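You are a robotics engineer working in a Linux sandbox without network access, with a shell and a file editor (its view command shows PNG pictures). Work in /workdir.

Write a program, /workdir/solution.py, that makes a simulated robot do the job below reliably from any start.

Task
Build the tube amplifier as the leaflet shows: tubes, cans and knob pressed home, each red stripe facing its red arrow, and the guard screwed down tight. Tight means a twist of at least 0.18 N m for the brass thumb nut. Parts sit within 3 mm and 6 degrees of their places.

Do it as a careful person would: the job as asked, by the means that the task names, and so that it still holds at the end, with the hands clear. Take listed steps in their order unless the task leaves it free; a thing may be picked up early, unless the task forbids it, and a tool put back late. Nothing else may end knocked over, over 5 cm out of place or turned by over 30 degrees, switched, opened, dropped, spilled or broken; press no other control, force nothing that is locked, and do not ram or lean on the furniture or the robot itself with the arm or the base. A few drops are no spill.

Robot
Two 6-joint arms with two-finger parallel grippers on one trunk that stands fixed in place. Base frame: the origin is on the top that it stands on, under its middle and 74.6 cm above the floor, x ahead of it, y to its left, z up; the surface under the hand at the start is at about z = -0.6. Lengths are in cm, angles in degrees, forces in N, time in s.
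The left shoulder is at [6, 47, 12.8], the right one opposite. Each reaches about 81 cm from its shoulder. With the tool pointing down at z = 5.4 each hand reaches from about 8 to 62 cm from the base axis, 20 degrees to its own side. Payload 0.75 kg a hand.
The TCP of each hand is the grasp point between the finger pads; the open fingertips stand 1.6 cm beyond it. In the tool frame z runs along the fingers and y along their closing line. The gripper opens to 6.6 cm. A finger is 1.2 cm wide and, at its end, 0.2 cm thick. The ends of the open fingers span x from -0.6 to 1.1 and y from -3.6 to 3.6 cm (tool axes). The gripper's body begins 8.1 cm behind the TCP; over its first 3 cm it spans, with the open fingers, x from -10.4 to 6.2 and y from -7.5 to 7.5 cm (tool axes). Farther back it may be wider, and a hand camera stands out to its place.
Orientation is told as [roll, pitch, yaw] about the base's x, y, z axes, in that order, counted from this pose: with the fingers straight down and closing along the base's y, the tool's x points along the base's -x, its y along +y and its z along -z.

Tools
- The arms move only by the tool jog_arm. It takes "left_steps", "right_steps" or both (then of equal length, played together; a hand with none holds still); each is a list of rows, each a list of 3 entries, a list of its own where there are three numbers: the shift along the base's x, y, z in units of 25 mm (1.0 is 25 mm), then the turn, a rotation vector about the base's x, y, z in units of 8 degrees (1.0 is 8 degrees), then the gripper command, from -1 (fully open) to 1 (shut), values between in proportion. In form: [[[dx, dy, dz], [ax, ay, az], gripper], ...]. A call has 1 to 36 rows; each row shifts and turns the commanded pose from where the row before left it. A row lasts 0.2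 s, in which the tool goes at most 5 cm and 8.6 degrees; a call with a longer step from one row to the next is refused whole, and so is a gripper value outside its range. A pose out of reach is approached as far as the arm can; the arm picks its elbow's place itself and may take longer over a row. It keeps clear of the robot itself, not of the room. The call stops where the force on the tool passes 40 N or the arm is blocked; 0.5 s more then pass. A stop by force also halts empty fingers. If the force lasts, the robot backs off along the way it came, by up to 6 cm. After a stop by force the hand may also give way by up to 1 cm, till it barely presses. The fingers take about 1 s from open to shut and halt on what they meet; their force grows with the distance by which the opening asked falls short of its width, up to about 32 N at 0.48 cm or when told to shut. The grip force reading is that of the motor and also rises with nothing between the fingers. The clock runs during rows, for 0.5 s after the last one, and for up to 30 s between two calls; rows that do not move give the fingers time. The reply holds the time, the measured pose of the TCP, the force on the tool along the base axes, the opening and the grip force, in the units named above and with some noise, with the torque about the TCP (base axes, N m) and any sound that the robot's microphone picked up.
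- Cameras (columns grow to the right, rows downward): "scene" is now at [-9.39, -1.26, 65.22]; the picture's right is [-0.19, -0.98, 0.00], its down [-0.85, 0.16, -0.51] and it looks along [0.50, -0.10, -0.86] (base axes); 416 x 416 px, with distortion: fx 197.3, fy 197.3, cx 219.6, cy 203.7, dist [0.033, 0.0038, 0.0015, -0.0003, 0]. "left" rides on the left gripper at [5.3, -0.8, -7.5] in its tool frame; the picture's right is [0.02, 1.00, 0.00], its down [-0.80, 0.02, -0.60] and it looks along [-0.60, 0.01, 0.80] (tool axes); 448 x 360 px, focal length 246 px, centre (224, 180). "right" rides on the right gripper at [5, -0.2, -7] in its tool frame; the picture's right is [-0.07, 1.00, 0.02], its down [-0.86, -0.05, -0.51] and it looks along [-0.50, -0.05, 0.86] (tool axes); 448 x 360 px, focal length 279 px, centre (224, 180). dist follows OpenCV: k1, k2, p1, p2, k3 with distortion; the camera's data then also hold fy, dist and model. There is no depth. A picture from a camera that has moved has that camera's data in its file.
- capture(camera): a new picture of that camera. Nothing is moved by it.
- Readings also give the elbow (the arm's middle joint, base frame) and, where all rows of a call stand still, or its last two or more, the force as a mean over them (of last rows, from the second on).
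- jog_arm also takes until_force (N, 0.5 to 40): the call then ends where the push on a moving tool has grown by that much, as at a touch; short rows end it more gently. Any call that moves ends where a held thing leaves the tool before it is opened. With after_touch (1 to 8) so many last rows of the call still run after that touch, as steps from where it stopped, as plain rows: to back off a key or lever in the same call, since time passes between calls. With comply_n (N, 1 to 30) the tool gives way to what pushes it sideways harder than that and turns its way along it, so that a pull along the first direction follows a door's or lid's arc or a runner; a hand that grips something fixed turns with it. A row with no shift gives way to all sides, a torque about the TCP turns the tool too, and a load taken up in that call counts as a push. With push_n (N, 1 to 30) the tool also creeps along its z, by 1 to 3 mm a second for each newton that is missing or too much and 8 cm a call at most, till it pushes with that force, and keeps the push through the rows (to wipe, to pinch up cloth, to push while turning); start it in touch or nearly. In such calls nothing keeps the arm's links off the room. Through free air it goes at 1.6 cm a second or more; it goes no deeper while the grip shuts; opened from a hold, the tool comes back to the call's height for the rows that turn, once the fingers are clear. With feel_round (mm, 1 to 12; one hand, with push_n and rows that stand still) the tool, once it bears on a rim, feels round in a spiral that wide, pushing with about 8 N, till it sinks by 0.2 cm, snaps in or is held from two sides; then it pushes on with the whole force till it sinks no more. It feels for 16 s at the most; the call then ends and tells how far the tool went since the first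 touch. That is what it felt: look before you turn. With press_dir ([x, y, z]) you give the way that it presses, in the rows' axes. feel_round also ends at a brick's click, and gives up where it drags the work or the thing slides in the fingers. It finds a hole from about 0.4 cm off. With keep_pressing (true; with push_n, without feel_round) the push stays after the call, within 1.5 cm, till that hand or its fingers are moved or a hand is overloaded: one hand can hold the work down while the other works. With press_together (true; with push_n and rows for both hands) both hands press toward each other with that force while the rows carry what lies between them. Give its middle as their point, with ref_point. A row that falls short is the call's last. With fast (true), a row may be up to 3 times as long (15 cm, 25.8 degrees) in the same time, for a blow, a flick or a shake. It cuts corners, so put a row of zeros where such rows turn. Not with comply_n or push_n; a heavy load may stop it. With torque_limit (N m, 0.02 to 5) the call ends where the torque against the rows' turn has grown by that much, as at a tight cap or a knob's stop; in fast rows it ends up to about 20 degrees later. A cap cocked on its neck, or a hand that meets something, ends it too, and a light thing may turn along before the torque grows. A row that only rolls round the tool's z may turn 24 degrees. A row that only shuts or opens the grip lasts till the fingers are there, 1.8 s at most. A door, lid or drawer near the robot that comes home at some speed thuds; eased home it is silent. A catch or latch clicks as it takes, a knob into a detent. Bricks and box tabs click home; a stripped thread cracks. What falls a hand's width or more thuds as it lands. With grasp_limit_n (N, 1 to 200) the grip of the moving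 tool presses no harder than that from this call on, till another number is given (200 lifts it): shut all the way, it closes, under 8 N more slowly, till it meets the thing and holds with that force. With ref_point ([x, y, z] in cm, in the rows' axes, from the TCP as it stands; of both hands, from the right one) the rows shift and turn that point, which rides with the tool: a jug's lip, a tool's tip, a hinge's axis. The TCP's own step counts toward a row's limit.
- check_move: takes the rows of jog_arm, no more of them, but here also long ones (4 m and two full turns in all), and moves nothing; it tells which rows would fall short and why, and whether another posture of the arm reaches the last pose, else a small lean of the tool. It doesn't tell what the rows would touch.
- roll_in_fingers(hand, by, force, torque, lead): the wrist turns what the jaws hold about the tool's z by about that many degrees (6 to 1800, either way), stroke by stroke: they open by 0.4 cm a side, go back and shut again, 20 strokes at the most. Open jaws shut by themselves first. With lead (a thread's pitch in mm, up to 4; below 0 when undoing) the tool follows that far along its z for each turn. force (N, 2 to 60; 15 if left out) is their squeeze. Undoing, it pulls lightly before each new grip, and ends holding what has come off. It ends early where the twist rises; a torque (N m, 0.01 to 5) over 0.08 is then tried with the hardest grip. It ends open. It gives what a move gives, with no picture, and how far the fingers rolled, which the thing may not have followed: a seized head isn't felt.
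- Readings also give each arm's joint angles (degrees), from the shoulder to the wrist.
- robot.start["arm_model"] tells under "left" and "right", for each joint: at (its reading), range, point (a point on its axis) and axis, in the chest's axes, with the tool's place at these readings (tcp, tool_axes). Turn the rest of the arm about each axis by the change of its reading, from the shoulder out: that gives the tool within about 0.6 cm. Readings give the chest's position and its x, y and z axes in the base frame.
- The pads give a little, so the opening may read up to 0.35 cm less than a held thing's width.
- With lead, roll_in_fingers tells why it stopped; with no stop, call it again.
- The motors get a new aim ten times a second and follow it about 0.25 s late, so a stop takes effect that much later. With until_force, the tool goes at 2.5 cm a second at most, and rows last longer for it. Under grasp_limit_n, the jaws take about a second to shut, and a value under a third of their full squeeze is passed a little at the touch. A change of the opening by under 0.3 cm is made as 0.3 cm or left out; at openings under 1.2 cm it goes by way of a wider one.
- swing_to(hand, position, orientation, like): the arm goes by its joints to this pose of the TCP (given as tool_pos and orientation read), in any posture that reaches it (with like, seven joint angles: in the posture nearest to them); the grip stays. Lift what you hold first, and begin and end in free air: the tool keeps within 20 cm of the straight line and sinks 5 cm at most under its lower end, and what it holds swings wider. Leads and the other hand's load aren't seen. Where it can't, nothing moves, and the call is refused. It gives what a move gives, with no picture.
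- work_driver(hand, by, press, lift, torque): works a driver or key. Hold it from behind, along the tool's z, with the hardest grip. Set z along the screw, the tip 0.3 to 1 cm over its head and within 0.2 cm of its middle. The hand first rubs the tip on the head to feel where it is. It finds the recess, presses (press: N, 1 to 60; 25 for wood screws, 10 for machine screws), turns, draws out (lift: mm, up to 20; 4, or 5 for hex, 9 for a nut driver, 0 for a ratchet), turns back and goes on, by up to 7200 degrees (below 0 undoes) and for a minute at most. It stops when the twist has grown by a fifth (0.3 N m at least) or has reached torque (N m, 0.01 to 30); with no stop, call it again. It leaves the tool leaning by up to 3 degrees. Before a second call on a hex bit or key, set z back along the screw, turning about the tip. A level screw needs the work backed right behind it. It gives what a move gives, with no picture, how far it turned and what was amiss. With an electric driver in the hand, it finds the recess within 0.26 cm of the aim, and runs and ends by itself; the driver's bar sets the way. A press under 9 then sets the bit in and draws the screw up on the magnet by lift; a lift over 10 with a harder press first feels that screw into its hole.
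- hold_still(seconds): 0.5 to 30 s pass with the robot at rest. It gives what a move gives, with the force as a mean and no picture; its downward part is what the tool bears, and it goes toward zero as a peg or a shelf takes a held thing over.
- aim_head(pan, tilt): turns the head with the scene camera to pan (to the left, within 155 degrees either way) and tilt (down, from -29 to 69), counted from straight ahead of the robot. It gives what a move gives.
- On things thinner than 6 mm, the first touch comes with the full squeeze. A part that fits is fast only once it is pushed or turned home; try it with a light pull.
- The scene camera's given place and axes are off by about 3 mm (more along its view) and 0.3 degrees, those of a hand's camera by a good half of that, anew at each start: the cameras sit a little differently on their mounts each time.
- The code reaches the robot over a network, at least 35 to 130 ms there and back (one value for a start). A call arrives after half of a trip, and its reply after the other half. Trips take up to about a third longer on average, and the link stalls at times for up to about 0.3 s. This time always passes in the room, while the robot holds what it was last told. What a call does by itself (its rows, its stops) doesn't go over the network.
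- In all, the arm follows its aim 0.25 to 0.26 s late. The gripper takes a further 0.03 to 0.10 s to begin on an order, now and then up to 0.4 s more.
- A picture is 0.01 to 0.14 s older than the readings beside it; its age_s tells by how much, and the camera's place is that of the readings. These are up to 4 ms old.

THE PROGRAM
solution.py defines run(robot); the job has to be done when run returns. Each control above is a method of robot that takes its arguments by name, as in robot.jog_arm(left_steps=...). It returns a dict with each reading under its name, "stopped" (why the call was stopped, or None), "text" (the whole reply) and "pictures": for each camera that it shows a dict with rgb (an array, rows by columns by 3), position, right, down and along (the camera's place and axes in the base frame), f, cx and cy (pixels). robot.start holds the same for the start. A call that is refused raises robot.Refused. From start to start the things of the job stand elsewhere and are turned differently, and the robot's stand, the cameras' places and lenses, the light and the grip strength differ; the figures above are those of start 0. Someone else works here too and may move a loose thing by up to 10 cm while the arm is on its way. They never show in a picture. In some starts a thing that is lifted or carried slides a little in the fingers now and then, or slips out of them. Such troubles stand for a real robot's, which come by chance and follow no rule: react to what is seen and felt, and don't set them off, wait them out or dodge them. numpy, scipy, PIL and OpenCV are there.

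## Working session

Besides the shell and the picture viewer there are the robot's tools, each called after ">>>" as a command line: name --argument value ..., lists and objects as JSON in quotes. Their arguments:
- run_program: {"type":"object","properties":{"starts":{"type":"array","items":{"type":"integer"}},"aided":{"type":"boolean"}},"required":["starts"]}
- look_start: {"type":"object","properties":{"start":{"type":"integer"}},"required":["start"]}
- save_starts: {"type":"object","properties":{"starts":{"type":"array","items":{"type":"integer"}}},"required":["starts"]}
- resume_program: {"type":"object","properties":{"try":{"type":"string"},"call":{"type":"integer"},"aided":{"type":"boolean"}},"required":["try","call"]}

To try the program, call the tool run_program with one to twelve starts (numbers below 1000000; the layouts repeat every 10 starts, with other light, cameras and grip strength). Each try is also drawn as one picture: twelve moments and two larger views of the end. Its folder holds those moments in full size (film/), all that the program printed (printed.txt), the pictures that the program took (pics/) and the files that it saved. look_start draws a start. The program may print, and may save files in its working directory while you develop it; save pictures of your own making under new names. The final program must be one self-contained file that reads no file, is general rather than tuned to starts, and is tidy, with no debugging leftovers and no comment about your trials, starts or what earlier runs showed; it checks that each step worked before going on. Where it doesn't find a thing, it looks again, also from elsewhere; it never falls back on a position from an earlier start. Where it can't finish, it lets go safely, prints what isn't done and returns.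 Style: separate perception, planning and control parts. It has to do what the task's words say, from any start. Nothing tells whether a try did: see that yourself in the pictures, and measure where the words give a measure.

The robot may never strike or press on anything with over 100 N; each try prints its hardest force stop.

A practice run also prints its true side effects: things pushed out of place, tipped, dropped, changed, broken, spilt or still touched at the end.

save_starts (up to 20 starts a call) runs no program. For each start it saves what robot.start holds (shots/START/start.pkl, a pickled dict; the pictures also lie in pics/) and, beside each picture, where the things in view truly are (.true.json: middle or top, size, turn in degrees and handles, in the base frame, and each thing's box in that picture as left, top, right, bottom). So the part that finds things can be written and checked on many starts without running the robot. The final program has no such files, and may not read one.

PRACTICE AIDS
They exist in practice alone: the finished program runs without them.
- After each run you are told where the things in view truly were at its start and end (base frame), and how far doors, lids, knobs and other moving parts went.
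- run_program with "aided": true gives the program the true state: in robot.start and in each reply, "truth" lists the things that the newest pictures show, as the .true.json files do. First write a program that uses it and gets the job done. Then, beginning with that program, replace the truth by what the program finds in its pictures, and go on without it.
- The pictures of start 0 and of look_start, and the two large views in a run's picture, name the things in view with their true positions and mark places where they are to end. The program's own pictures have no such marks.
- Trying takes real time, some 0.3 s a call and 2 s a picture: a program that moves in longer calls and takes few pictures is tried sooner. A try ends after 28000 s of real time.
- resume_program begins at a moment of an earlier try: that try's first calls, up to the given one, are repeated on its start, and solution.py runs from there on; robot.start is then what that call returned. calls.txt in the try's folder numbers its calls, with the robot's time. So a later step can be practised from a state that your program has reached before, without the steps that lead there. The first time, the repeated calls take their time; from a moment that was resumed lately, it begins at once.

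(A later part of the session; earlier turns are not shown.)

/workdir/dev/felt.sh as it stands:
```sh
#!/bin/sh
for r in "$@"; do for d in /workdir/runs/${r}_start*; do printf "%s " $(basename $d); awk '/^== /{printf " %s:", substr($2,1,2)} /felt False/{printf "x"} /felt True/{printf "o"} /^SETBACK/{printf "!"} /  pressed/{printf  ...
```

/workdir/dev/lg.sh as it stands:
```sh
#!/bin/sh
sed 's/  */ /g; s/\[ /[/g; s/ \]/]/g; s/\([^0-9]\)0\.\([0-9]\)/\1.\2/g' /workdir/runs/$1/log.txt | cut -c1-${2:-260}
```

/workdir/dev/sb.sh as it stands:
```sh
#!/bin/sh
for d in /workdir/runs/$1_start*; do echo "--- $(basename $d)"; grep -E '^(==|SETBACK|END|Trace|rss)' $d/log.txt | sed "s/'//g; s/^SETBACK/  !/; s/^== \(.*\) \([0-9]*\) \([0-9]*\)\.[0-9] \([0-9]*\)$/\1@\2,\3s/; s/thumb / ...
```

>>> run_program --starts '[30,31,32,34,35,36,38,39]' --aided true

```text
start 30: the program ran to its end; ended at 3443 s after 1848 calls; force stops 0; side effects: none; picture: runs/027_start30/film.png
truly, at the start (base frame, cm): amplifier chassis middle [41.1, -12.3, 8.8], turned 102.0 degrees; guard pillar middle [47.3, -33.2, 5.5], turned -23.0 degrees; guard pillar middle [49.8, -38.2, 5.5], turned 105.0 degrees; tube guard middle [28.2, -37.3, 2.0], turned 92.0 degrees; large vacuum tube middle [45.4, 13.1, 1.9], turned 160.0 degrees; large vacuum tube middle [41.4, 25.6, 1.9], turned -1.0 degrees; small vacuum tube middle [23.5, 0.7, 1.4], turned -48.0 degrees; small vacuum tube middle [18.9, 14.1, 0.4], turned 175.0 degrees; capacitor can middle [48.6, 7.9, 1.6], turned 26.0 degrees; capacitor can middle [24.8, -8.6, 1.6], turned 79.0 degrees; brass thumb nut middle [24.0, -43.5, 1.2], turned -147.0 degrees; brass thumb nut middle [20.5, -14.8, 0.2], turned -1.0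 degrees; volume knob middle [15.7, 18.8, 0.3], turned 43.0 degrees; amplifier project board middle [38.1, -10.8, 0.9], turned -88.0 degrees; amplifier leaflet middle [66.6, 5.3, 12.3], turned -90.0 degrees
truly, at the end (base frame, cm): amplifier chassis middle [39.9, -11.8, 8.8], turned 106.0 degrees; guard pillar middle [37.4, -1.5, 10.5], turned -93.0 degrees; guard pillar middle [43.3, -21.9, 10.5], turned 104.0 degrees; tube guard middle [40.4, -11.6, 15.8], turned 106.0 degrees; large vacuum tube middle [39.6, -9.0, 9.7], turned 111.0 degrees; large vacuum tube middle [41.2, -14.3, 9.7], turned 106.0 degrees; small vacuum tube middle [42.4, -18.5, 8.6], turned 157.0 degrees; small vacuum tube middle [38.4, -4.9, 8.6], turned 27.0 degrees; capacitor can middle [32.6, -5.2, 8.3], turned -53.0 degrees; capacitor can middle [37.4, -21.3, 8.3], turned 121.0 degrees; brass thumb nut middle [43.4, -21.9, 16.9], turned 35.0 degrees; brass thumb nut middle [37.4, -1.5, 16.9], turned -69.0 degrees; volume knob middle [45.6, -10.1, 6.5], turned 95.0 degrees; purple band t-shirt middle [30.9, 48.5, 3.8], its own corners (two of the hem, then the upper outer ends) [[17.9, 48.1, -0.1], [31.6, 51.0, -0.4], [21.1, 35.9, -0.5], [22.8, 54.6, -0.5]], the middle of its top edge [43.9, 46.1, -0.1], 13% lying open; duster middle [33.9, -66.9, 0.9], its own corners [[28.1, -65.1, 0.6], [29.0, -73.2, -0.5], [41.8, -60.1, -0.5], [36.3, -53.1, -0.3]], 32% lying open

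start 31: the program ran to its end; ended at 3739 s after 2126 calls; force stops 0; side effects: none; picture: runs/027_start31/film.png
truly, at the start (base frame, cm): amplifier chassis middle [37.2, 10.9, 9.0], turned 156.0 degrees; guard pillar middle [41.0, -14.2, 5.7], turned 109.0 degrees; guard pillar middle [45.6, -18.6, 5.7], turned -167.0 degrees; tube guard middle [23.6, -18.2, 2.2], turned 90.0 degrees; large vacuum tube middle [42.3, 25.3, 2.1], turned 79.0 degrees; large vacuum tube middle [40.3, 43.5, 2.1], turned -29.0 degrees; small vacuum tube middle [14.5, 30.4, 0.6], turned 51.0 degrees; small vacuum tube middle [23.8, 23.6, 1.6], turned -83.0 degrees; capacitor can middle [38.5, 36.8, 1.8], turned -142.0 degrees; capacitor can middle [15.6, 25.8, 0.7], turned 139.0 degrees; brass thumb nut middle [14.9, -22.4, 0.3], turned -30.0 degrees; brass thumb nut middle [31.4, -19.8, 1.3], turned -70.0 degrees; volume knob middle [13.3, 10.2, 0.4], turned 10.0 degrees; duster middle [28.4, -47.8, 1.0], its own corners [[22.7, -45.7, 0.7], [23.2, -53.9, -0.4], [36.5, -41.2, -0.4], [31.3, -34.0, -0.2]], 32% lying open; amplifier project board middle [34.6, 8.2, 1.0], turned -90.0 degrees; amplifier leaflet middle [63.8, 24.4, 13.5], turned -91.0 degrees
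truly, at the end (base frame, cm): amplifier chassis middle [37.2, 11.1, 9.0], turned 156.0 degrees; guard pillar middle [27.6, 16.0, 10.7], turned 87.0 degrees; guard pillar middle [47.2, 7.1, 10.7], turned 168.0 degrees; tube guard middle [37.4, 11.6, 16.1], turned 155.0 degrees; large vacuum tube middle [39.9, 10.4, 9.9], turned 157.0 degrees; large vacuum tube middle [34.9, 12.7, 9.9], turned 156.0 degrees; small vacuum tube middle [43.9, 8.5, 8.8], turned 53.0 degrees; small vacuum tube middle [30.9, 14.5, 8.8], turned 99.0 degrees; capacitor can middle [42.8, 2.8, 8.4], turned 49.0 degrees; capacitor can middle [27.3, 9.9, 8.4], turned -171.0 degrees; brass thumb nut middle [27.6, 16.0, 17.2], turned -155.0 degrees; brass thumb nut middle [47.2, 7.1, 17.2], turned -135.0 degrees; volume knob middle [39.7, 16.5, 6.7], turned 30.0 degrees; duster middle [28.4, -47.8, 1.0], its own corners [[22.7, -45.7, 0.7], [23.2, -53.9, -0.4], [36.5, -41.2, -0.4], [31.3, -34.0, -0.2]], 32% lying open; purple band t-shirt middle [29.4, 67.7, 3.9], its own corners (two of the hem, then the upper outer ends) [[16.4, 67.8, 0.0], [30.2, 70.2, -0.3], [19.2, 55.5, -0.4], [21.5, 74.1, -0.4]], the middle of its top edge [42.3, 64.8, 0.0], 13% lying open

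start 32: the program ran to its end; ended at 971 s after 523 calls; force stops 0; side effects: wj amp big0 is still touched; picture: runs/027_start32/film.png
truly, at the start (base frame, cm): amplifier chassis middle [40.1, 6.2, 8.4], turned -95.0 degrees; guard pillar middle [42.8, -17.5, 5.3], turned 75.0 degrees; guard pillar middle [41.1, -22.3, 5.3], turned 106.0 degrees; tube guard middle [24.6, -18.4, 2.1], turned 86.0 degrees; large vacuum tube middle [44.3, 28.0, 1.9], turned -92.0 degrees; large vacuum tube middle [47.9, 36.8, 1.9], turned 128.0 degrees; small vacuum tube middle [20.5, 18.2, 0.8], turned -106.0 degrees; small vacuum tube middle [26.8, 18.9, 1.5], turned -173.0 degrees; capacitor can middle [42.2, 23.6, 1.7], turned -29.0 degrees; capacitor can middle [19.6, 26.8, 0.8], turned 109.0 degrees; brass thumb nut middle [15.3, 0.1, 0.3], turned 156.0 degrees; brass thumb nut middle [26.1, 1.9, 1.3], turned 43.0 degrees; volume knob middle [22.0, 6.0, 1.4], turned -142.0 degrees; amplifier project board middle [37.0, 5.2, 1.0], turned -95.0 degrees
truly, at the end (base frame, cm): amplifier chassis middle [40.1, 6.3, 8.4], turned -95.0 degrees; guard pillar middle [42.8, -17.5, 5.3], turned 75.0 degrees; guard pillar middle [41.1, -22.3, 5.3], turned 106.0 degrees; tube guard middle [24.6, -18.4, 2.1], turned 86.0 degrees; large vacuum tube middle [26.1, -47.4, 31.4], turned -87.0 degrees; large vacuum tube middle [47.9, 36.8, 1.9], turned 128.0 degrees; small vacuum tube middle [20.5, 18.2, 0.8], turned -106.0 degrees; small vacuum tube middle [26.8, 18.9, 1.5], turned -173.0 degrees; capacitor can middle [44.2, -2.0, 7.9], turned 82.0 degrees; capacitor can middle [45.6, 13.7, 7.9], turned 26.0 degrees; brass thumb nut middle [15.3, 0.1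, 0.3], turned 156.0 degrees; brass thumb nut middle [26.1, 1.9, 1.3], turned 43.0 degrees; volume knob middle [22.0, 6.0, 1.4], turned -142.0 degrees; duster middle [26.3, -50.0, 1.1], its own corners [[20.7, -47.5, 0.8], [20.6, -55.7, -0.3], [34.8, -44.2, -0.3], [30.2, -36.6, -0.2]], 32% lying open; purple band t-shirt middle [36.8, 64.9, 4.0], its own corners (two of the hem, then the upper outer ends) [[23.8, 66.1, 0.0], [37.8, 67.3, -0.2], [25.5, 53.6, -0.3], [29.5, 72.0, -0.3]], the middle of its top edge [49.3, 61.0, 0.1], 13% lying open

start 34: the program ran to its end; ended at 2066 s after 1101 calls; force stops 0; side effects: none; picture: runs/027_start34/film.png
truly, at the start (base frame, cm): amplifier chassis middle [40.2, 12.2, 8.4], turned -85.0 degrees; guard pillar middle [45.1, -14.6, 5.2], turned -15.0 degrees; guard pillar middle [43.5, -21.6, 5.2], turned -178.0 degrees; tube guard middle [26.5, -17.4, 1.8], turned 87.0 degrees; large vacuum tube middle [43.9, 31.0, 1.7], turned 31.0 degrees; large vacuum tube middle [41.0, 47.1, 1.6], turned 131.0 degrees; small vacuum tube middle [17.2, 19.8, 0.3], turned -140.0 degrees; small vacuum tube middle [15.2, 28.8, 0.3], turned -14.0 degrees; capacitor can middle [46.4, 35.9, 1.5], turned -68.0 degrees; capacitor can middle [18.1, 15.4, 0.5], turned -1.0 degrees; brass thumb nut middle [38.2, -28.1, 1.0], turned -40.0 degrees; brass thumb nut middle [32.1, -20.4, 1.0], turned 139.0 degrees; volume knob middle [24.0, 10.1, 1.1], turned 81.0 degrees; amplifier project board middle [36.9, 7.7, 0.7], turned -90.0 degrees; amplifier leaflet middle [66.2, 25.9, 13.0], turned -90.0 degrees; purple band t-shirt middle [31.6, 67.2, 3.7], its own corners (two of the hem, then the upper outer ends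) [[18.5, 67.3, -0.3], [32.4, 69.7, -0.5], [21.4, 55.0, -0.6], [23.7, 73.6, -0.6]], the middle of its top edge [44.5, 64.4, -0.2], 13% lying open
truly, at the end (base frame, cm):

start 35: the program ran to its end; ended at 2445 s after 1384 calls; force stops 0; side effects: none; picture: runs/027_start35/film.png
truly, at the start (base frame, cm): amplifier chassis middle [40.9, -8.7, 8.7], turned -86.0 degrees; guard pillar middle [46.6, -27.9, 5.4], turned -93.0 degrees; guard pillar middle [45.2, -37.8, 5.4], turned -92.0 degrees; tube guard middle [26.3, -33.8, 1.9], turned 90.0 degrees; large vacuum tube middle [43.8, 29.1, 1.8], turned -81.0 degrees; large vacuum tube middle [48.2, 13.3, 1.8], turned 85.0 degrees; small vacuum tube middle [19.0, 6.4, 0.8], turned -86.0 degrees; small vacuum tube middle [17.0, -9.4, 0.3], turned -76.0 degrees; capacitor can middle [42.9, 21.8, 1.5], turned 48.0 degrees; capacitor can middle [24.9, -9.3, 1.5], turned -101.0 degrees; brass thumb nut middle [17.9, -15.0, 0.1], turned -152.0 degrees; brass thumb nut middle [35.1, -40.6, 1.1], turned 2.0 degrees; volume knob middle [18.3, 3.2, 0.2], turned -13.0 degrees; amplifier project board middle [37.5, -7.7, 0.8], turned -90.0 degrees; amplifier leaflet middle [66.5, 11.6, 13.3], turned -89.0 degrees
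truly, at the end (base frame, cm): amplifier chassis middle [40.8, -8.7, 8.7], turned -86.0 degrees; guard pillar middle [46.5, -27.9, 5.4], turned -93.0 degrees; guard pillar middle [45.2, -37.8, 5.4], turned -92.0 degrees; tube guard middle [26.3, -33.8, 1.9], turned 90.0 degrees; large vacuum tube middle [40.1, -5.9, 9.7], turned -86.0 degrees; large vacuum tube middle [41.4, -9.7, 9.4], turned -65.0 degrees; small vacuum tube middle [19.0, 6.5, 0.8], turned -90.0 degrees; small vacuum tube middle [16.6, -9.7, 0.3], turned -162.0 degrees; capacitor can middle [45.4, 0.1, 8.2], turned -31.0 degrees; capacitor can middle [46.6, -16.7, 8.2], turned -124.0 degrees; brass thumb nut middle [17.9, -15.0, 0.1], turned -152.0 degrees; brass thumb nut middle [35.1, -40.6, 1.1], turned 2.0 degrees; volume knob middle [18.3, 3.2, 0.2], turned -13.0 degrees; purple band t-shirt middle [32.6, 51.8, 3.6], its own corners (two of the hem, then the upper outer ends) [[19.5, 51.9, -0.3], [33.4, 54.2, -0.6], [22.3, 39.6, -0.6], [24.7, 58.3, -0.6]], the middle of its top edge [45.4, 48.9, -0.2], 13% lying open; duster middle [31.1, -63.7, 0.8], its own corners [[25.4, -61.6, 0.5], [25.9, -69.7, -0.7], [39.2, -57.1, -0.7], [34.0, -49.9, -0.5]], 32% lying open

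start 36: the program ran to its end; ended at 1105 s after 589 calls; force stops 4, the hardest at 48 N; side effects: none; picture: runs/027_start36/film.png
truly, at the start (base frame, cm): amplifier chassis middle [44.0, 18.8, 9.0], turned -77.0 degrees; guard pillar middle [45.8, -5.1, 5.8], turned -138.0 degrees; guard pillar middle [43.5, -11.1, 5.8], turned 70.0 degrees; tube guard middle [23.8, -7.9, 2.4], turned -94.0 degrees; large vacuum tube middle [45.7, 42.5, 2.3], turned 171.0 degrees; large vacuum tube middle [51.6, 38.1, 2.3], turned -28.0 degrees; small vacuum tube middle [23.4, 37.7, 0.8], turned -167.0 degrees; small vacuum tube middle [18.1, 56.7, 0.8], turned -14.0 degrees; capacitor can middle [49.2, 50.1, 2.0], turned 66.0 degrees; capacitor can middle [23.2, 59.2, 1.0], turned 112.0 degrees; brass thumb nut middle [19.3, -8.6, 1.6], turned -132.0 degrees; brass thumb nut middle [24.0, 14.4, 1.6], turned -154.0 degrees; volume knob middle [19.7, 36.8, 0.7], turned -107.0 degrees; duster middle [25.6, -39.5, 1.3], its own corners [[20.1, -36.7, 1.1], [19.7, -44.9, -0.1], [34.4, -34.0, -0.1], [30.1, -26.2, 0.1]], 32% lying open; amplifier project board middle [38.5, 15.2, 1.3], turned -99.0 degrees; amplifier leaflet middle [69.8, 29.8, 13.6], turned -97.0 degrees
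truly, at the end (base frame, cm): amplifier chassis middle [44.0, 18.8, 9.0], turned -77.0 degrees; guard pillar middle [45.8, -5.1, 5.8], turned -138.0 degrees; tube guard middle [23.8, -7.9, 2.4], turned -95.0 degrees; large vacuum tube middle [0.2, 35.2, 1.3], turned 78.0 degrees; large vacuum tube middle [42.9, 21.3, 9.9], turned -78.0 degrees; small vacuum tube middle [23.4, 37.7, 0.8], turned -167.0 degrees; small vacuum tube middle [18.1, 56.7, 0.8], turned -14.0 degrees; capacitor can middle [50.6, 12.0, 8.4], turned -170.0 degrees; capacitor can middle [47.1, 27.9, 8.4], turned -166.0 degrees; brass thumb nut middle [19.3, -8.6, 1.6], turned -132.0 degrees; brass thumb nut middle [20.9, 14.4, 1.1], turned -99.0 degrees; volume knob middle [19.7, 36.8, 0.7], turned -107.0 degrees; amplifier project board middle [38.5, 15.2, 1.3], turned -99.0 degrees; duster middle [25.6, -39.5, 1.3], its own corners [[20.1, -36.7, 1.1], [19.7, -44.9, -0.1], [34.4, -34.0, -0.1], [30.1, -26.2, 0.1]], 32% lying open

start 38: the program ran to its end; ended at 1833 s after 1082 calls; force stops 0; side effects: none; picture: runs/027_start38/film.png
truly, at the start (base frame, cm): amplifier chassis middle [42.5, 6.3, 8.8], turned 104.0 degrees; guard pillar middle [48.2, -17.3, 5.6], turned -92.0 degrees; guard pillar middle [46.4, -23.6, 5.6], turned 92.0 degrees; tube guard middle [28.3, -23.7, 2.2], turned 93.0 degrees; large vacuum tube middle [40.4, 28.4, 2.1], turned 159.0 degrees; large vacuum tube middle [42.6, 36.8, 2.1], turned 171.0 degrees; small vacuum tube middle [23.8, 16.1, 1.6], turned -112.0 degrees; small vacuum tube middle [19.1, 20.6, 1.1], turned -32.0 degrees; capacitor can middle [34.7, 22.7, 3.8], turned -25.0 degrees; capacitor can middle [17.2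, 34.5, 0.8], turned -110.0 degrees; brass thumb nut middle [39.9, -18.0, 1.3], turned 167.0 degrees; brass thumb nut middle [33.2, -33.5, 1.3], turned 33.0 degrees; volume knob middle [15.4, 25.6, 0.5], turned -108.0 degrees; duster middle [34.3, -53.7, 1.1], its own corners [[28.4, -51.9, 0.8], [29.4, -60.0, -0.3], [42.0, -46.8, -0.3], [36.4, -39.8, -0.2]], 32% lying open; purple band t-shirt middle [29.6, 61.7, 4.0], its own corners (two of the hem, then the upper outer ends) [[16.6, 61.1, 0.0], [30.3, 64.2, -0.2], [19.9, 49.0, -0.3], [21.4, 67.7, -0.3]], the middle of its top edge [42.6, 59.4, 0.1], 13% lying open; amplifier leaflet middle [66.6, 17.4, 12.7], turned -89.0 degrees
truly, at the end (base frame, cm): amplifier chassis middle [42.5, 6.3, 8.8], turned 104.0 degrees; guard pillar middle [40.4, 16.6, 10.4], turned 109.0 degrees; guard pillar middle [45.5, -3.8, 10.4], turned 74.0 degrees; tube guard middle [43.1, 6.4, 15.7], turned 104.0 degrees; large vacuum tube middle [42.3, 9.1, 9.7], turned 103.0 degrees; large vacuum tube middle [43.6, 3.8, 9.7], turned 102.0 degrees; small vacuum tube middle [44.6, -0.3, 8.6], turned 146.0 degrees; small vacuum tube middle [41.3, 13.2, 8.6], turned -154.0 degrees; capacitor can middle [39.6, -2.9, 8.3], turned -11.0 degrees; capacitor can middle [35.6, 13.1, 8.3], turned -71.0 degrees; brass thumb nut middle [40.0, -18.0, 1.3], turned 167.0 degrees; brass thumb nut middle [40.7, -34.4, 1.3], turned 42.0 degrees; volume knob middle [48.1, 7.7, 6.6], turned -49.0 degrees; purple band t-shirt middle [29.6, 61.7, 4.0], its own corners (two of the hem, then the upper outer ends) [[16.6, 61.1, 0.0], [30.3, 64.2, -0.2], [19.9, 49.0, -0.3], [21.4, 67.7, -0.3]], the middle of its top edge [42.6, 59.4, 0.1], 13% lying open; duster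 middle [34.3, -53.7, 1.1], its own corners [[28.4, -51.9, 0.8], [29.4, -60.0, -0.3], [42.0, -46.8, -0.3], [36.4, -39.8, -0.2]], 32% lying open

start 39: the program ran to its end; ended at 3833 s after 2111 calls; force stops 0; side effects: none; picture: runs/027_start39/film.png
truly, at the start (base frame, cm): amplifier chassis middle [39.0, -3.4, 8.7], turned -91.0 degrees; guard pillar middle [44.2, -22.4, 5.6], turned 106.0 degrees; guard pillar middle [39.4, -28.9, 5.6], turned 22.0 degrees; tube guard middle [23.5, -26.3, 2.4], turned 62.0 degrees; large vacuum tube middle [36.9, 11.3, 2.2], turned -99.0 degrees; large vacuum tube middle [39.5, 25.4, 2.2], turned 173.0 degrees; small vacuum tube middle [22.9, 7.2, 1.8], turned -15.0 degrees; small vacuum tube middle [17.0, 6.5, 0.9], turned -78.0 degrees; capacitor can middle [43.3, 16.7, 2.0], turned 149.0 degrees; capacitor can middle [18.5, 24.7, 1.1], turned -165.0 degrees; brass thumb nut middle [27.4, -32.4, 1.6], turned 9.0 degrees; brass thumb nut middle [12.8, -29.9, 0.6], turned 105.0 degrees; volume knob middle [16.5, 15.3, 0.7], turned -159.0 degrees; amplifier project board middle [35.1, -2.0, 1.3], turned -93.0 degrees; amplifier leaflet middle [63.9, 13.3, 12.6], turned -95.0 degrees
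truly, at the end (base frame, cm): amplifier chassis middle [38.1, -3.3, 8.7], turned -92.0 degrees; guard pillar middle [37.2, -13.3, 10.3], turned 117.0 degrees; guard pillar middle [38.0, 6.7, 10.3], turned -83.0 degrees; tube guard middle [37.6, -3.2, 15.3], turned 88.0 degrees; large vacuum tube middle [37.5, -5.9, 9.6], turned -100.0 degrees; large vacuum tube middle [37.7, -0.7, 9.6], turned -95.0 degrees; small vacuum tube middle [37.4, -10.0, 8.5], turned -102.0 degrees; small vacuum tube middle [37.9, 3.4, 8.5], turned -15.0 degrees; capacitor can middle [42.6, -11.4, 8.2], turned -54.0 degrees; capacitor can middle [43.2, 4.4, 8.2], turned -144.0 degrees; brass thumb nut middle [38.0, 6.7, 16.3], turned 135.0 degrees; brass thumb nut middle [37.3, -13.3, 16.3], turned 130.0 degrees; volume knob middle [32.5, -3.1, 6.6], turned 29.0 degrees; purple band t-shirt middle [31.8, 56.8, 4.2], its own corners (two of the hem, then the upper outer ends) [[18.8, 57.4, 0.3], [32.7, 59.2, 0.1], [21.0, 45.0, 0.0], [24.2, 63.6, 0.0]], the middle of its top edge [44.5, 53.3, 0.4], 13% lying open; duster middle [25.5, -58.5, 1.4], its own corners [[19.8, -56.2, 1.1], [20.0, -64.4, -0.1], [33.8, -52.3, -0.1], [28.9, -44.9, 0.1]], 32% lying open
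```

```bash
cd /workdir; dev/felt.sh 027; dev/sb.sh 027 250 | sed 's/[a-z]* [CV][0-9]@[0-9]*,//g'
```

```text
027_start30  ca:op ca:xo la:o la:o sm:o sm:o kn:op pi:xxxo pi:o gu:o th:o th:o!!!!!
027_start31  ca:op ca:op la:o la:o sm:!!o sm:o kn:xxxxxxxo pi:o pi:o gu:o th:o th:o
027_start32  ca:op ca:o la:!!!!!!
027_start34  ca:o ca:o la:!op la:!!!!!!
027_start35  ca:op ca:o la:o la:!!o!!!!
027_start36  ca:op ca:o la:o la:!!!!!!
027_start38  ca:o ca:op la:o la:o sm:o sm:o kn:xxo pi:o pi:xo gu:!o th:!!!!!!
027_start39  ca:o ca:op la:x la:xxo sm:o sm:o kn:o pi:o pi:xo gu:o th:o!!!!!! th:!xxo!!!!!
--- 027_start30
162s | 368s | 519s | 699s | 862s | 997s | knob@624,1133s | 1379s | 1547s | guard@941,1663s | 1753s | 2198s | 
  ! 1617 168 the nut V4 is not in its seat [secure, screw_down, rests_well]
  ! 1650 168 the chassis was not found again [check_chassis, find_chassis_again]
  ! 1683 168 the chassis was not found again [check_chassis, find_chassis_again]
  ! 1716 168 the chassis was not found again [check_chassis, find_chassis_again]
  ! 1738 168 the chassis was not found again [check_chassis, find_chassis_again]
END 1848 3442.9 [] | rss 353 cpu 113 | 
--- 027_start31
184s | 448s | 663s | 842s | 1018s | 
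  ! 598 64 the fingers did not shut on the small [bring, pass_on, grasp]
  ! 620 66 the right arm was held up on its way [bring, pass_on, approach, reach, travel]
1302s | knob@821,1490s | 1699s | 1817s | guard@1093,1927s | 2034s | 3272s | END 2126 3738.8 [] | rss 358 cpu 124 | 
--- 027_start32
182s | 412s | 560s | 
  ! 403 48 the stripe of the large was not seen [bring, examine]
  ! 432 53 the left arm found no free way [bring, pass_on, approach, reach, travel]
  ! 437 53 there is no room to set the large down [empty_hands]
  ! 495 62 the fingers did not shut on the large [bring, pass_on, grasp]
  ! 500 62 there is no room to set the large down [empty_hands]
  ! 519 65 the fingers did not shut on the large [bring, pass_on, grasp]
END 523 970.6 [large V2, large tube V3, small tube V1, small tube V4, knob, pillar V1, pillar by V4, guard, nut by V1, thumb nut by V4] | rss 360 cpu 84 | 
--- 027_start34
173s | 333s | 534s | 
  ! 350 40 the stripe of the large was not seen [bring, examine]
867s | 
  ! 576 72 the stripe of the large was not seen [bring, examine]
  ! 630 84 the stripe of the large was not seen [bring, examine]
  ! 635 84 there is no room to set the large down [empty_hands]
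  ! 720 102 the stripe of the large was not seen [bring, examine]
  ! 917 106 no large was found [bring, pick_up, choose]
  ! 1101 110 no large was found [bring, pick_up, choose]
END 1101 2066.0 [large V3, small tube V1, small tube V4, knob, pillar V1, pillar by V4, guard, nut by V1, thumb nut by V4] | rss 410 cpu 352 | 
--- 027_start35
177s | 399s | 557s | 702s | 
  ! 482 53 the stripe of the large was not seen [bring, examine]
  ! 512 58 the right arm found no free way [bring, pass_on, approach, reach, travel]
  ! 635 69 the large V3 is not in its seat [secure, press_home, rests_well]
  ! 908 75 no large was found [bring, pick_up, choose]
  ! 1153 75 no large was found [bring, pick_up, choose]
  ! 1384 75 no large was found [bring, pick_up, choose]
END 1384 2445.0 [large V3, small tube V1, small tube V4, knob, pillar V1, pillar by V4, guard, nut by V1, thumb nut by V4] | rss 430 cpu 634 | 
--- 027_start36
173s | 403s | 589s | 767s | 
  ! 517 65 the stripe of the large was not seen [bring, examine]
  ! 535 68 the fingers did not get round the large [bring, pass_on, grasp]
  ! 540 68 there is no room to set the large down [empty_hands]
  ! 559 71 the fingers did not shut on the large [bring, pass_on, grasp]
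  ! 564 71 there is no room to set the large down [empty_hands]
  ! 583 74 the left arm could not go straight to its goal [bring, pass_on, let_go, back_off, glide]
END 589 1104.9 [large V3, small tube V1, small tube V4, knob, pillar V1, pillar by V4, guard, nut by V1, thumb nut by V4] | rss 379 cpu 88 | 
--- 027_start38
158s | 290s | 490s | 640s | 805s | 942s | knob@644,1109s | 1220s | 1344s | guard@896,1518s | 
  ! 914 99 the fingers did not get round the guard [bring, pick_up, grasp]
1667s | 
  ! 1015 112 no hand can get at the nut [bring, pick_up]
  ! 1028 114 no hand can get at the nut [bring, pick_up]
  ! 1041 116 no hand can get at the nut [bring, pick_up]
  ! 1054 118 no hand can get at the nut [bring, pick_up]
  ! 1067 120 no hand can get at the nut [bring, pick_up]
  ! 1080 122 no hand can get at the nut [bring, pick_up]
END 1082 1832.6 [nut V1, thumb nut by V4] | rss 364 cpu 110 | 
--- 027_start39
161s | 356s | 546s | 834s | 1022s | 1176s | knob@760,1346s | 1448s | 1575s | guard@978,1701s | 1789s | 
  ! 1588 166 the nut V1 is not in its seat [secure, screw_down, rests_well]
  ! 1613 166 the chassis was not found again [check_chassis, find_chassis_again]
  ! 1645 166 the chassis was not found again [check_chassis, find_chassis_again]
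  ! 1668 166 the chassis was not found again [check_chassis, find_chassis_again]
  ! 1691 166 the chassis was not found again [check_chassis, find_chassis_again]
  ! 1723 166 the chassis was not found again [check_chassis, find_chassis_again]
3006s | 
  ! 1746 166 the chassis was not found again [check_chassis, find_chassis_again]
  ! 2019 187 the nut V4 is not in its seat [secure, screw_down, rests_well]
  ! 2042 187 the chassis was not found again [check_chassis, find_chassis_again]
  ! 2065 187 the chassis was not found again [check_chassis, find_chassis_again]
  ! 2088 187 the chassis was not found again [check_chassis, find_chassis_again]
  ! 2111 187 the chassis was not found again [check_chassis, find_chassis_again]
END 2111 3832.5 [nut V1, thumb nut by V4] | rss 368 cpu 124 | 
```

```bash
cd /workdir && cat > dev/part.sh <<'E'
#!/bin/sh
# run, seat regex, width
/workdir/dev/lg.sh $1 ${3:-150} | awk "/^== /{p=0} /^== $2/{p=1} p" | grep -v "^ chassis\|^ dip\|^ at \|^ hover"
E
chmod +x dev/part.sh; dev/part.sh 027_start32 "large tube V2" | head -32; echo; dev/part.sh 027_start35 "large tube V3" | head -22; grep -n -A32 "^def stripe_bearing" src/32_finding.py
```

```text
== large tube V2 305 560.9 27
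 confirm .57 [-.1 .09 .38] 5
 stripe .03 []
 stripe .03 []
 pick 4.6 left 90@[.1,-.0,5.6] 4.9 [48.14 28.69 1.97]
 take: off [-.04 .05 .02 -.2 .24 .49] .45
 shut 2.46 32.3
 seating cost inf
 pass 4.9 90@[-.1,-.1,.9] [28.21 .37 8.61]
 hold 64 [.04 -.02 -.18 -.02 1.32 .23] .25 .4 .12 2 err [-.1 -0. .1 0.] [-.1 -0. 0. -.2]
 take: off [-.07 .01 -.03 -.02 -.01 .05] .26
 shut 2.78 32.0
 seating cost inf
 pass 3.0 0@[.0,.0,5.6] [18.75 -19.88 7.66]
 hold 67 [.06 .03 .09 .03 .1 -.26] .21 .29 .0 2 err [-.1 -.2 -.2 .4] [-0. -.1 -.1 .4]
 take: off [-.06 .02 -.02 -.12 -.08 .19] .04
 shut 2.54 32.4
 hold 70 [.03 -.03 1.45 -154.58 -90.4 2.67] .32 .38 .75 2 err [.1 -0. 0. -0.] [.1 -.1 -2.1 35.]
 stripe .0 []
 stripe .02 []
 hold 72 [-.03 .03 0. .16 1.32 -.01] .25 .26 .3 2 err [-.1 -0. -2.2 93.1] [-.1 0. -2.2 93.8]
 stripe .0 []
 stripe .03 []
 hold 74 [-.25 .02 1.49 -153.8 -90.18 11.94] .14 .23 .66 2 err [-.1 -.1 -2.3 63.8] [-.2 -.2 -.1 4.8]
 stripe .02 []
 stripe .12 []
 hold 76 [.01 .03 -.08 -.02 .09 -.02] .26 .36 .22 2 err [-.3 -.1 -0. -1.2] [-.3 -.1 -.1 -1.2]
 stripe .05 []
 stripe .2 []
 hold 78 [.21 .33 1.35 154.15 90.36 -12.02] .3 .24 .68 2 err [-.2 -0. -.1 1.9] [-0. -.1 -2.2 39.7]
 stripe .0 []
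 stripe .03 []

== large tube V3 395 702.9 35
 confirm .48 [.13 -.09 .26] 4
 stripe .0 []
 stripe .44 [[106.5 .7]]
 pick 2.7 left 90@[-.0,-.1,1.0] 5.1 [51.95 12.64 1.78]
 take: off [-.06 -.02 -.01 .1 .02 -.27] .7
 shut 3.0 27.6
 seating cost inf
 pass 3.0 0@[.0,-.0,6.0] [31.39 18.27 6.65]
 hold 72 [.09 .04 -.02 .04 .05 -.24] .27 .16 .02 2 err [-.1 0. .1 -1.6] [-.1 .1 0. -1.5]
 take: off [-.18 0. -.06 .03 .01 -.05] .15
 shut 2.73 28.1
 hold 75 [.32 -.19 1.25 -125.44 -125.42 4.38] .22 .28 .55 2 err [-.1 .1 -.1 -1.2] [-.1 .1 -2.7 41.1]
 stripe .0 []
 stripe .03 []
 hold 77 [.05 .01 .14 .22 1.44 -.01] .44 .51 .38 2 err [-.2 -0. -2.7 95.1] [-.2 -0. -2.6 94.5]
 stripe .0 []
 stripe .0 []
 hold 79 [.12 -.04 .08 -.13 -.64 -.01] .25 .23 .3 2 err [-.2 .1 -3. 74.8] [-.1 .1 -2.9 74.1]
 stripe .0 []
 stripe .03 []
 hold 81 [-.09 -.01 .22 -.22 .35 .01] .54 .37 .56 2 err [0. 0. -2.9 58.] [-.1 0. -2.7 57.8]
172:def stripe_bearing(scale, pose, views, screens):
173-    """How far round from a large tube's x axis its red stripe lies, and how squarely it was seen:
174-    0 if not at all, 1 if it faced a camera."""
175-    bearings = np.arange(-180, 180, 1.0)
176-    found = []
177-    for view in views:
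178-        poses = fit_shape(LARGE_TUBE, scale, pose, [view], [0.1, 0.1, 0.03, 0.3, 0.3, 0.01], (3, 2),
179-                          screens).pose @ turn("z", bearings)
180-        points = apply(poses, scale * STRIPE)
181-        squareness = dot(unit(view.eye - points[:, 0]), poses[:, :3, 0])
182-        seen = view.sees(points.reshape(-1, 3), screens).reshape(points.shape[:2]) & (squareness[:, None] > 0.03)
183-        rgb = sample(view.image, view.pixels(points))[..., :3]
184-        redness = (seen * (rgb[..., 0] - rgb[..., 1:].max(-1)) / (rgb[..., 0] + 25)).sum(1) / (seen.sum(1) + 0.5)
185-        peak = np.argmax(redness)
186-        if redness[peak] > 0.22:
187-            apart = wrap(bearings - bearings[peak])
188-            weights = np.maximum(redness - redness[peak] / 2, 0) * (np.abs(apart) < 25)
189-            whole = seen[np.abs(apart) < 14].any(1).all()
190-            found.append((bearings[peak] + np.average(apart, weights=weights),
191-                          squareness[peak] / squareness.max() * (1.0 if whole else 0.2)))
192-        log("    stripe", round(redness[peak], 2), np.round(found[-1:], 1))  #dev
193-    if not found:
194-        return 0.0, 0.0
195-    angles, merits = np.transpose(found)
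196-    return heading(merits ** 4 @ turn("z", angles)[:, :3, 0]), merits.max()
197-
198-
199-Sight = namedtuple("Sight", "likeness kind pose")
200-
201-
202-def landmarks(kind, scale, pose):
203-    """The middle of a part and points all round it."""
204-    body = kind.solids()[0].scaled(scale).moved(pose)
```

```bash
cd /workdir && cat dev/sh.py; python3 dev/sh.py 027_start32 36:40,44:46 3; sed -n 1,171p src/32_finding.py | grep -v "^$"; sed -n 199,253p src/32_finding.py | grep -v "^$"
```

```text
import sys,glob,cv2,numpy as np
run=glob.glob(f'/workdir/runs/{sys.argv[1]}')[0]; F=sorted(glob.glob(run+'/shown/*.jpg'))
sel=eval('np.r_['+sys.argv[2]+']') if len(sys.argv)>2 else range(len(F)); cols=int(sys.argv[3]) if len(sys.argv)>3 else 4
w=min(1500//cols,896); ims=[cv2.resize(cv2.imread(F[k]),(w,w*360//448),interpolation=cv2.INTER_AREA) for k in sel if k<len(F)]
ims+=[ims[0]*0]*(-len(ims)%cols); cv2.imwrite('/tmp/m.png',np.vstack([np.hstack(ims[k:k+cols]) for k in range(0,len(ims),cols)])); print(len(F))
65
# ======================================================================================
# Perception: finding the chassis, the board and the loose parts
# ======================================================================================
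def patch_scores(view, shape, scale, poses):
    """For each pose, the correlation of the shape's colour patches with the picture."""
    expected = shape.PATCHES[:, 3:].ravel()
    scores = []
    for first in range(0, len(poses), 2000):
        pixels = view.pixels(apply(poses[first:first + 2000], scale * shape.PATCHES[:, :3]))
        seen = sample(view.image, pixels)[..., :3].reshape(len(pixels), -1)
        scores.append(unit(seen - seen.mean(1, keepdims=True)) @ unit(expected - expected.mean()))
    return np.concatenate(scores)
def rough_poses(view, shape, scale, middle, reach, turn_step):
    """The likeliest level poses of a big shape within reach of a point, the best one first."""
    x, y, yaw = grid(*(np.arange(-r, r, 1.5) for r in reach), np.arange(0, 360, turn_step))
    poses = shift_by(middle) @ shift(x, y) @ turn("z", yaw)
    scores = patch_scores(view, shape, scale, poses)
    dx, dy, dyaw = grid(np.linspace(-1.5, 1.5, 7), np.linspace(-1.5, 1.5, 7), np.linspace(-1, 1, 7) * turn_step)
    found = []
    for _ in range(6):
        best = np.argmax(scores)
        near = poses[best] @ shift(dx, dy) @ turn("z", dyaw)
        fine = patch_scores(view, shape, scale, near)
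        found.append((fine.max(), near[np.argmax(fine)]))
        scores[(np.hypot(x - x[best], y - y[best]) < 4) & (np.abs(wrap(yaw - yaw[best])) < 2.5 * turn_step)] = -1
    return [pose for _, pose in sorted(found, key=lambda entry: -entry[0])]
def fit_board(world, views):
    screens = world.placed([CHASSIS.body(), *CHASSIS.screens()], world.chassis)
    dx, dy, yaw = grid(np.arange(-3, 3.1, 0.5), np.arange(-3, 3.1, 0.5), np.arange(-8, 8.1, 1.0))
    rack = shift_by(world.scale * BOARD.RACK)
    poses = world.board @ rack @ shift(dx, dy) @ turn("z", yaw) @ inverse(rack)
    scores = sum(edge_scores(view, visible_edges(BOARD, world.scale, world.board, view, screens), poses, 2.5)
                 for view in views if view.sees(apply(world.board @ rack, BOARD.PATCHES[:24, :3] - BOARD.RACK)).any())
    return fit_shape(BOARD, world.scale, poses[np.argmax(scores)], views, [2, 2, 0.3, 0.01, 0.01, 3],
                     (12, 9, 6, 4, 3), screens)
def free_spots(world, middle, reach, ignored=(), spacing=0.4):
    """A grid of the points on the ground round a middle that nothing known takes up."""
    x, y = grid(*(np.arange(-r, r, spacing) for r in reach))
    spots = np.column_stack([x + middle[0], y + middle[1], np.zeros(len(x))])
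    spots[:, 2] = world.ground(spots)
    taken = (world.placed(CHASSIS.solids(), world.chassis) + world.placed([BOARD.leaflet()], world.board)
             + [solid.grown(-0.5) for solid in STAND] + world.shapes(*ignored))
    return spots[clearance(np.column_stack([spots + Z, np.full(len(x), 0.7)])[:, None], taken, 0.1) > 0]
def nearest_views(views, points, screens, count):
    """The views that show the points best."""
    merits = [view.sees(points, screens).mean() ** 2 / norm(view.eye - points[0]) for view in views]
    return [views[k] for k in np.argsort(merits)[::-1][:count] if merits[k] > 0.5 * max(merits)]
def colour_pattern(kind, scale, attitude):
    """What a part shows from above: finishes, their points and weights. Beside the part, its main
    finish counts against it."""
    skin = [band for band in kind.skin(apply(inverse(attitude), 100 * Z)) if band[2] > 0.45]
    total = sum(weight for _, _, weight in skin)
    pattern = [(finish, scale * points, weight / total) for finish, points, weight in skin]
    finish, points, _ = max(pattern, key=lambda entry: entry[2])
    x, y = grid(*[np.arange(-14, 14, 0.2)] * 2)
    level = points.mean(0) + np.column_stack([x, y]) @ attitude[:2, :3]
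    beside = level[np.abs(kind.solids()[0].scaled(scale).distance(level) - 0.6) < 0.1]
    return pattern + [(finish, beside[::len(beside) // 13 | 1], -1.0)]
def colour_scores(world, pattern, poses, views):
    """For each pose, how well the pictures show the pattern."""
    middles = apply(poses, pattern[-1][1].mean(0))
    total, weight = np.zeros(len(poses)), np.full(len(poses), 0.25)
    for view in views:
        seen = view.sees(middles)
        seen[seen] = view.sees(middles[seen], world.screens()[:2])
        nearness = (30 / norm(middles[seen] - view.eye)) ** 2 * unit(view.eye - middles[seen])[:, 2] ** 2
        weight[seen] += nearness
        for finish, points, share in pattern if seen.any() else ():
            shown = sample(view.presence(finish), view.pixels(apply(poses[seen], points)))
            total[seen] += nearness * share * shown.mean(1)
    return total / weight
def likely_poses(world, kind, attitudes, views, spots, count):
    """The poses on the spots at which the pictures' colours agree best with a part. The spots are
    first sifted by those points of its pattern that hardly move as it turns."""
    attitudes = sized(attitudes, world.scale)
    pattern = colour_pattern(kind, world.scale, attitudes[0])
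    core = []
    for finish, points, share in pattern:
        points = apply(attitudes[0], points)
        core.append((finish, apply(turn("z", np.arange(0, 360, 60)), points[np.argmin(norm(points[:, :2]))]), share))
    promise = colour_scores(world, core, shift_by(spots), views)
    poses = (shift_by(spots[np.argsort(-promise)[:150 * count]])[:, None] @ attitudes).reshape(-1, 4, 4)
    scores = colour_scores(world, pattern, poses, views)
    middles = apply(poses, world.scale * origin(kind.solids()[0].pose))
    for _ in range(count):
        best = np.argmax(scores)
        if scores[best] <= 0:
            return
        yield poses[best]
        alike = np.abs(dot(poses[:, :3, 1], poses[best, :3, 1])) > 0.8
        scores *= np.where(norm(middles - middles[best]) < 2.0, np.where(alike, 0, 0.6), 1)
def search_pose(kind, scale, guess, views, spread, pivot, screens=()):
    """Fits a part that may be off from the guess by the spread, along and about the pivot's axes."""
    scatter = np.random.default_rng(0).normal(0, 1, (400, 6)) * spread
    scatter[0] = 0
    pose = guess
    for share, blur in ((1.0, 3.0), (0.7, 1.5), (0.4, 1.5), (0.2, 0.8)):
        poses = pose @ pivot @ twist(share * scatter) @ inverse(pivot)
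        scores = sum(edge_scores(view, choose(visible_edges(kind, scale, pose, view, screens), slice(None, None, 2)),
                                 poses, blur) for view in views)
        pose = poses[np.argmax(scores)]
    return fit_shape(kind, scale, guess, views, spread, (4, 3, 2), screens, pose, pivot)
def pin_stripes(view, kind, scale, pose, screens):
    """Short lines along a part's pins, as far as they show in the view."""
    eye = apply(inverse(pose), view.eye)
    across = unit(np.cross(Z, eye))
    lines = join([line_edge(scale * (offset * across + kind.bottom * Z), scale * (offset * across - 0.1 * Z),
                            across, ANY_COLOUR, 3) for offset in np.linspace(-1, 1, 11) * kind.pins.radius])
    return choose(lines, view.sees(apply(pose, lines.points), [*screens, kind.solids()[0].scaled(scale).moved(pose)]))
def copper_glow(view, kind, scale, pose, screens):
    """Whether a tube's glass is warmer where its wires should be than farther up, and whether that shows."""
    points = apply(pose @ shift(z=scale * (kind.wires + np.array([0, 2.0]))), 0.25 * np.r_[np.eye(3), -np.eye(3)])
    warmth = (sample(view.image, view.pixels(points)) @ [1, -0.5, -0.5, 0]).mean(1)
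    return np.array([np.tanh((warmth[0] - warmth[1]) / 6), 1]) * view.sees(points.reshape(-1, 3), screens).all()
def sheen(view, kind, scale, pose, screens):
    """Whether a polished part shows bands of light along it, and how much of it shows."""
    around = turn("z", heading(apply(inverse(pose), view.eye)) + np.arange(-45, 46, 15))[:, :3, 0]
    points = apply(pose @ shift(z=scale * kind.length * np.linspace(0.1, 0.9, 7)), scale * kind.radius * around)
    seen = view.sees(points[:, 3], screens)
    bands = np.tanh(np.ptp(sample(view.image, view.pixels(points)) @ BRIGHT, axis=1) / 25) ** 2
    return np.array([bands @ seen, seen.sum()])
def likeness(kind, scale, pose, views, screens=()):
    """How well the pictures bear out a part at this pose, from 0 to about 1: the product of what
    its outline, colours, pins, wires and polish say. Each of these is kept as a sum and a count."""
    clues = outline, colours, pins, wires, polish = np.array([[0, 15], [0, 1e-6], [2, 6], [0.1, 0.1], [1, 1]])
    for view in views:
        poses = shift_by(np.column_stack(grid(*[np.linspace(-0.14, 0.14, 5)] * 2)) @ view.pose[:3, :2].T) @ pose
        edges = visible_edges(kind, scale, pose, view, screens)
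        scores = edge_scores(view, edges, poses, 0.8)
        best = poses[np.argmax(scores)]
        outline += scores.max(), len(edges.points)
        for finish, points, weight in kind.skin(apply(inverse(best), view.eye) / scale):
            points = apply(best, scale * points)
            seen = weight * view.sees(points, screens)
            colours += np.mean(seen * finish.chance(sample(view.image, view.pixels(points)))), seen.mean()
        if kind.pins:
            stripes = pin_stripes(view, kind, scale, best, screens)
            pins += max(edge_scores(view, stripes, best[None], 0.3)[0], 0), len(stripes.points)
        if kind.wires:
            wires += copper_glow(view, kind, scale, best, screens)
        if kind is PILLAR and abs(pose[2, 2]) < 0.3:
            polish += sheen(view, kind, scale, best, screens)
    outline, colours, pins, wires, polish = np.maximum(clues[:, 0] / clues[:, 1], 0)
    return outline * colours * min(0.5 + 1.5 * pins, 1) * (0.5 + 0.5 * wires) * polish / kind.plainness
Sight = namedtuple("Sight", "likeness kind pose")
def landmarks(kind, scale, pose):
    """The middle of a part and points all round it."""
    body = kind.solids()[0].scaled(scale).moved(pose)
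    return apply(body.pose, body.half * np.array([0 * X, X, -X, Y, -Y, Z, -Z]))
def either_end(kind, scale, pose):
    """A part's pose, and the one in which it takes up the same room the other way round."""
    body = kind.solids()[0].scaled(scale).pose
    return pose @ body @ turn("x", [0, 180]) @ inverse(body)
def recognise(kind, scale, guess, views, screens, reversal=1.0):
    """The best sight of a resting part near the guess. `reversal` weighs that it lies the other way round."""
    lying = abs(guess[2, 2]) < 0.6
    spread = [1, 0.5, 0.4, 1, 2, 3] if kind is GUARD else [0.35, 0.35, 0.6 if lying else 0.25, 8, 8, 0.01]
    sights = []
    for start in either_end(kind, scale, guess)[:2 if lying else 1]:
        pose = search_pose(kind, scale, start, views, spread, kind.solids()[0].scaled(scale).pose, screens).pose
        sights.append(Sight(likeness(kind, scale, pose, views, screens), kind, pose))
    return sights[-1] if reversal * sights[-1].likeness > sights[0].likeness else sights[0]
def sights_of(world, kind, views, spots, count, ignored=()):
    """Poses at which a part of this kind may rest on the spots, the likeliest one first."""
    screens = world.screens(*ignored)
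    guesses = [(chance, guess) for chance, attitudes in kind.attitudes()
               for guess in likely_poses(world, kind, attitudes, views, spots, round(count * chance ** 2))]
    if kind.pins:
        guesses += [(1.0, shift_by(hole)) for hole in world.rack_holes() if norm(spots - hole).min() < 1]
    sights = []
    for chance, guess in guesses:
        chosen = nearest_views(views, landmarks(kind, world.scale, guess), screens, 3)
        if chosen:
            sight = recognise(kind, world.scale, guess, chosen, screens)
            sights.append(sight._replace(likeness=chance * sight.likeness))
    return sorted(sights, key=lambda sight: -sight.likeness)
def distinct_parts(world, sights, wanted):
    """Of the sights, the likeliest ones that take up no common room, as many of each kind as wanted.
    Small tubes come last, since their outline also fits within a large one."""
    parts = []
    sights = [sight for sight in sights if sight.likeness > sight.kind.doubt]
    for sight in sorted(sights, key=lambda sight: (sight.kind is SMALL_TUBE, -sight.likeness)):
        points = landmarks(sight.kind, world.scale, sight.pose)
        core = (points + points[0]) / 2
        free = all(world.shape_of(part)[0].distance(core).min() > 0 for part in parts)
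        if free and sum(part.kind is sight.kind for part in parts) < wanted.count(sight.kind):
            parts.append(Part(sight.kind, sight.pose))
            parts[-1].l = sight.likeness  #dev
    return parts
```

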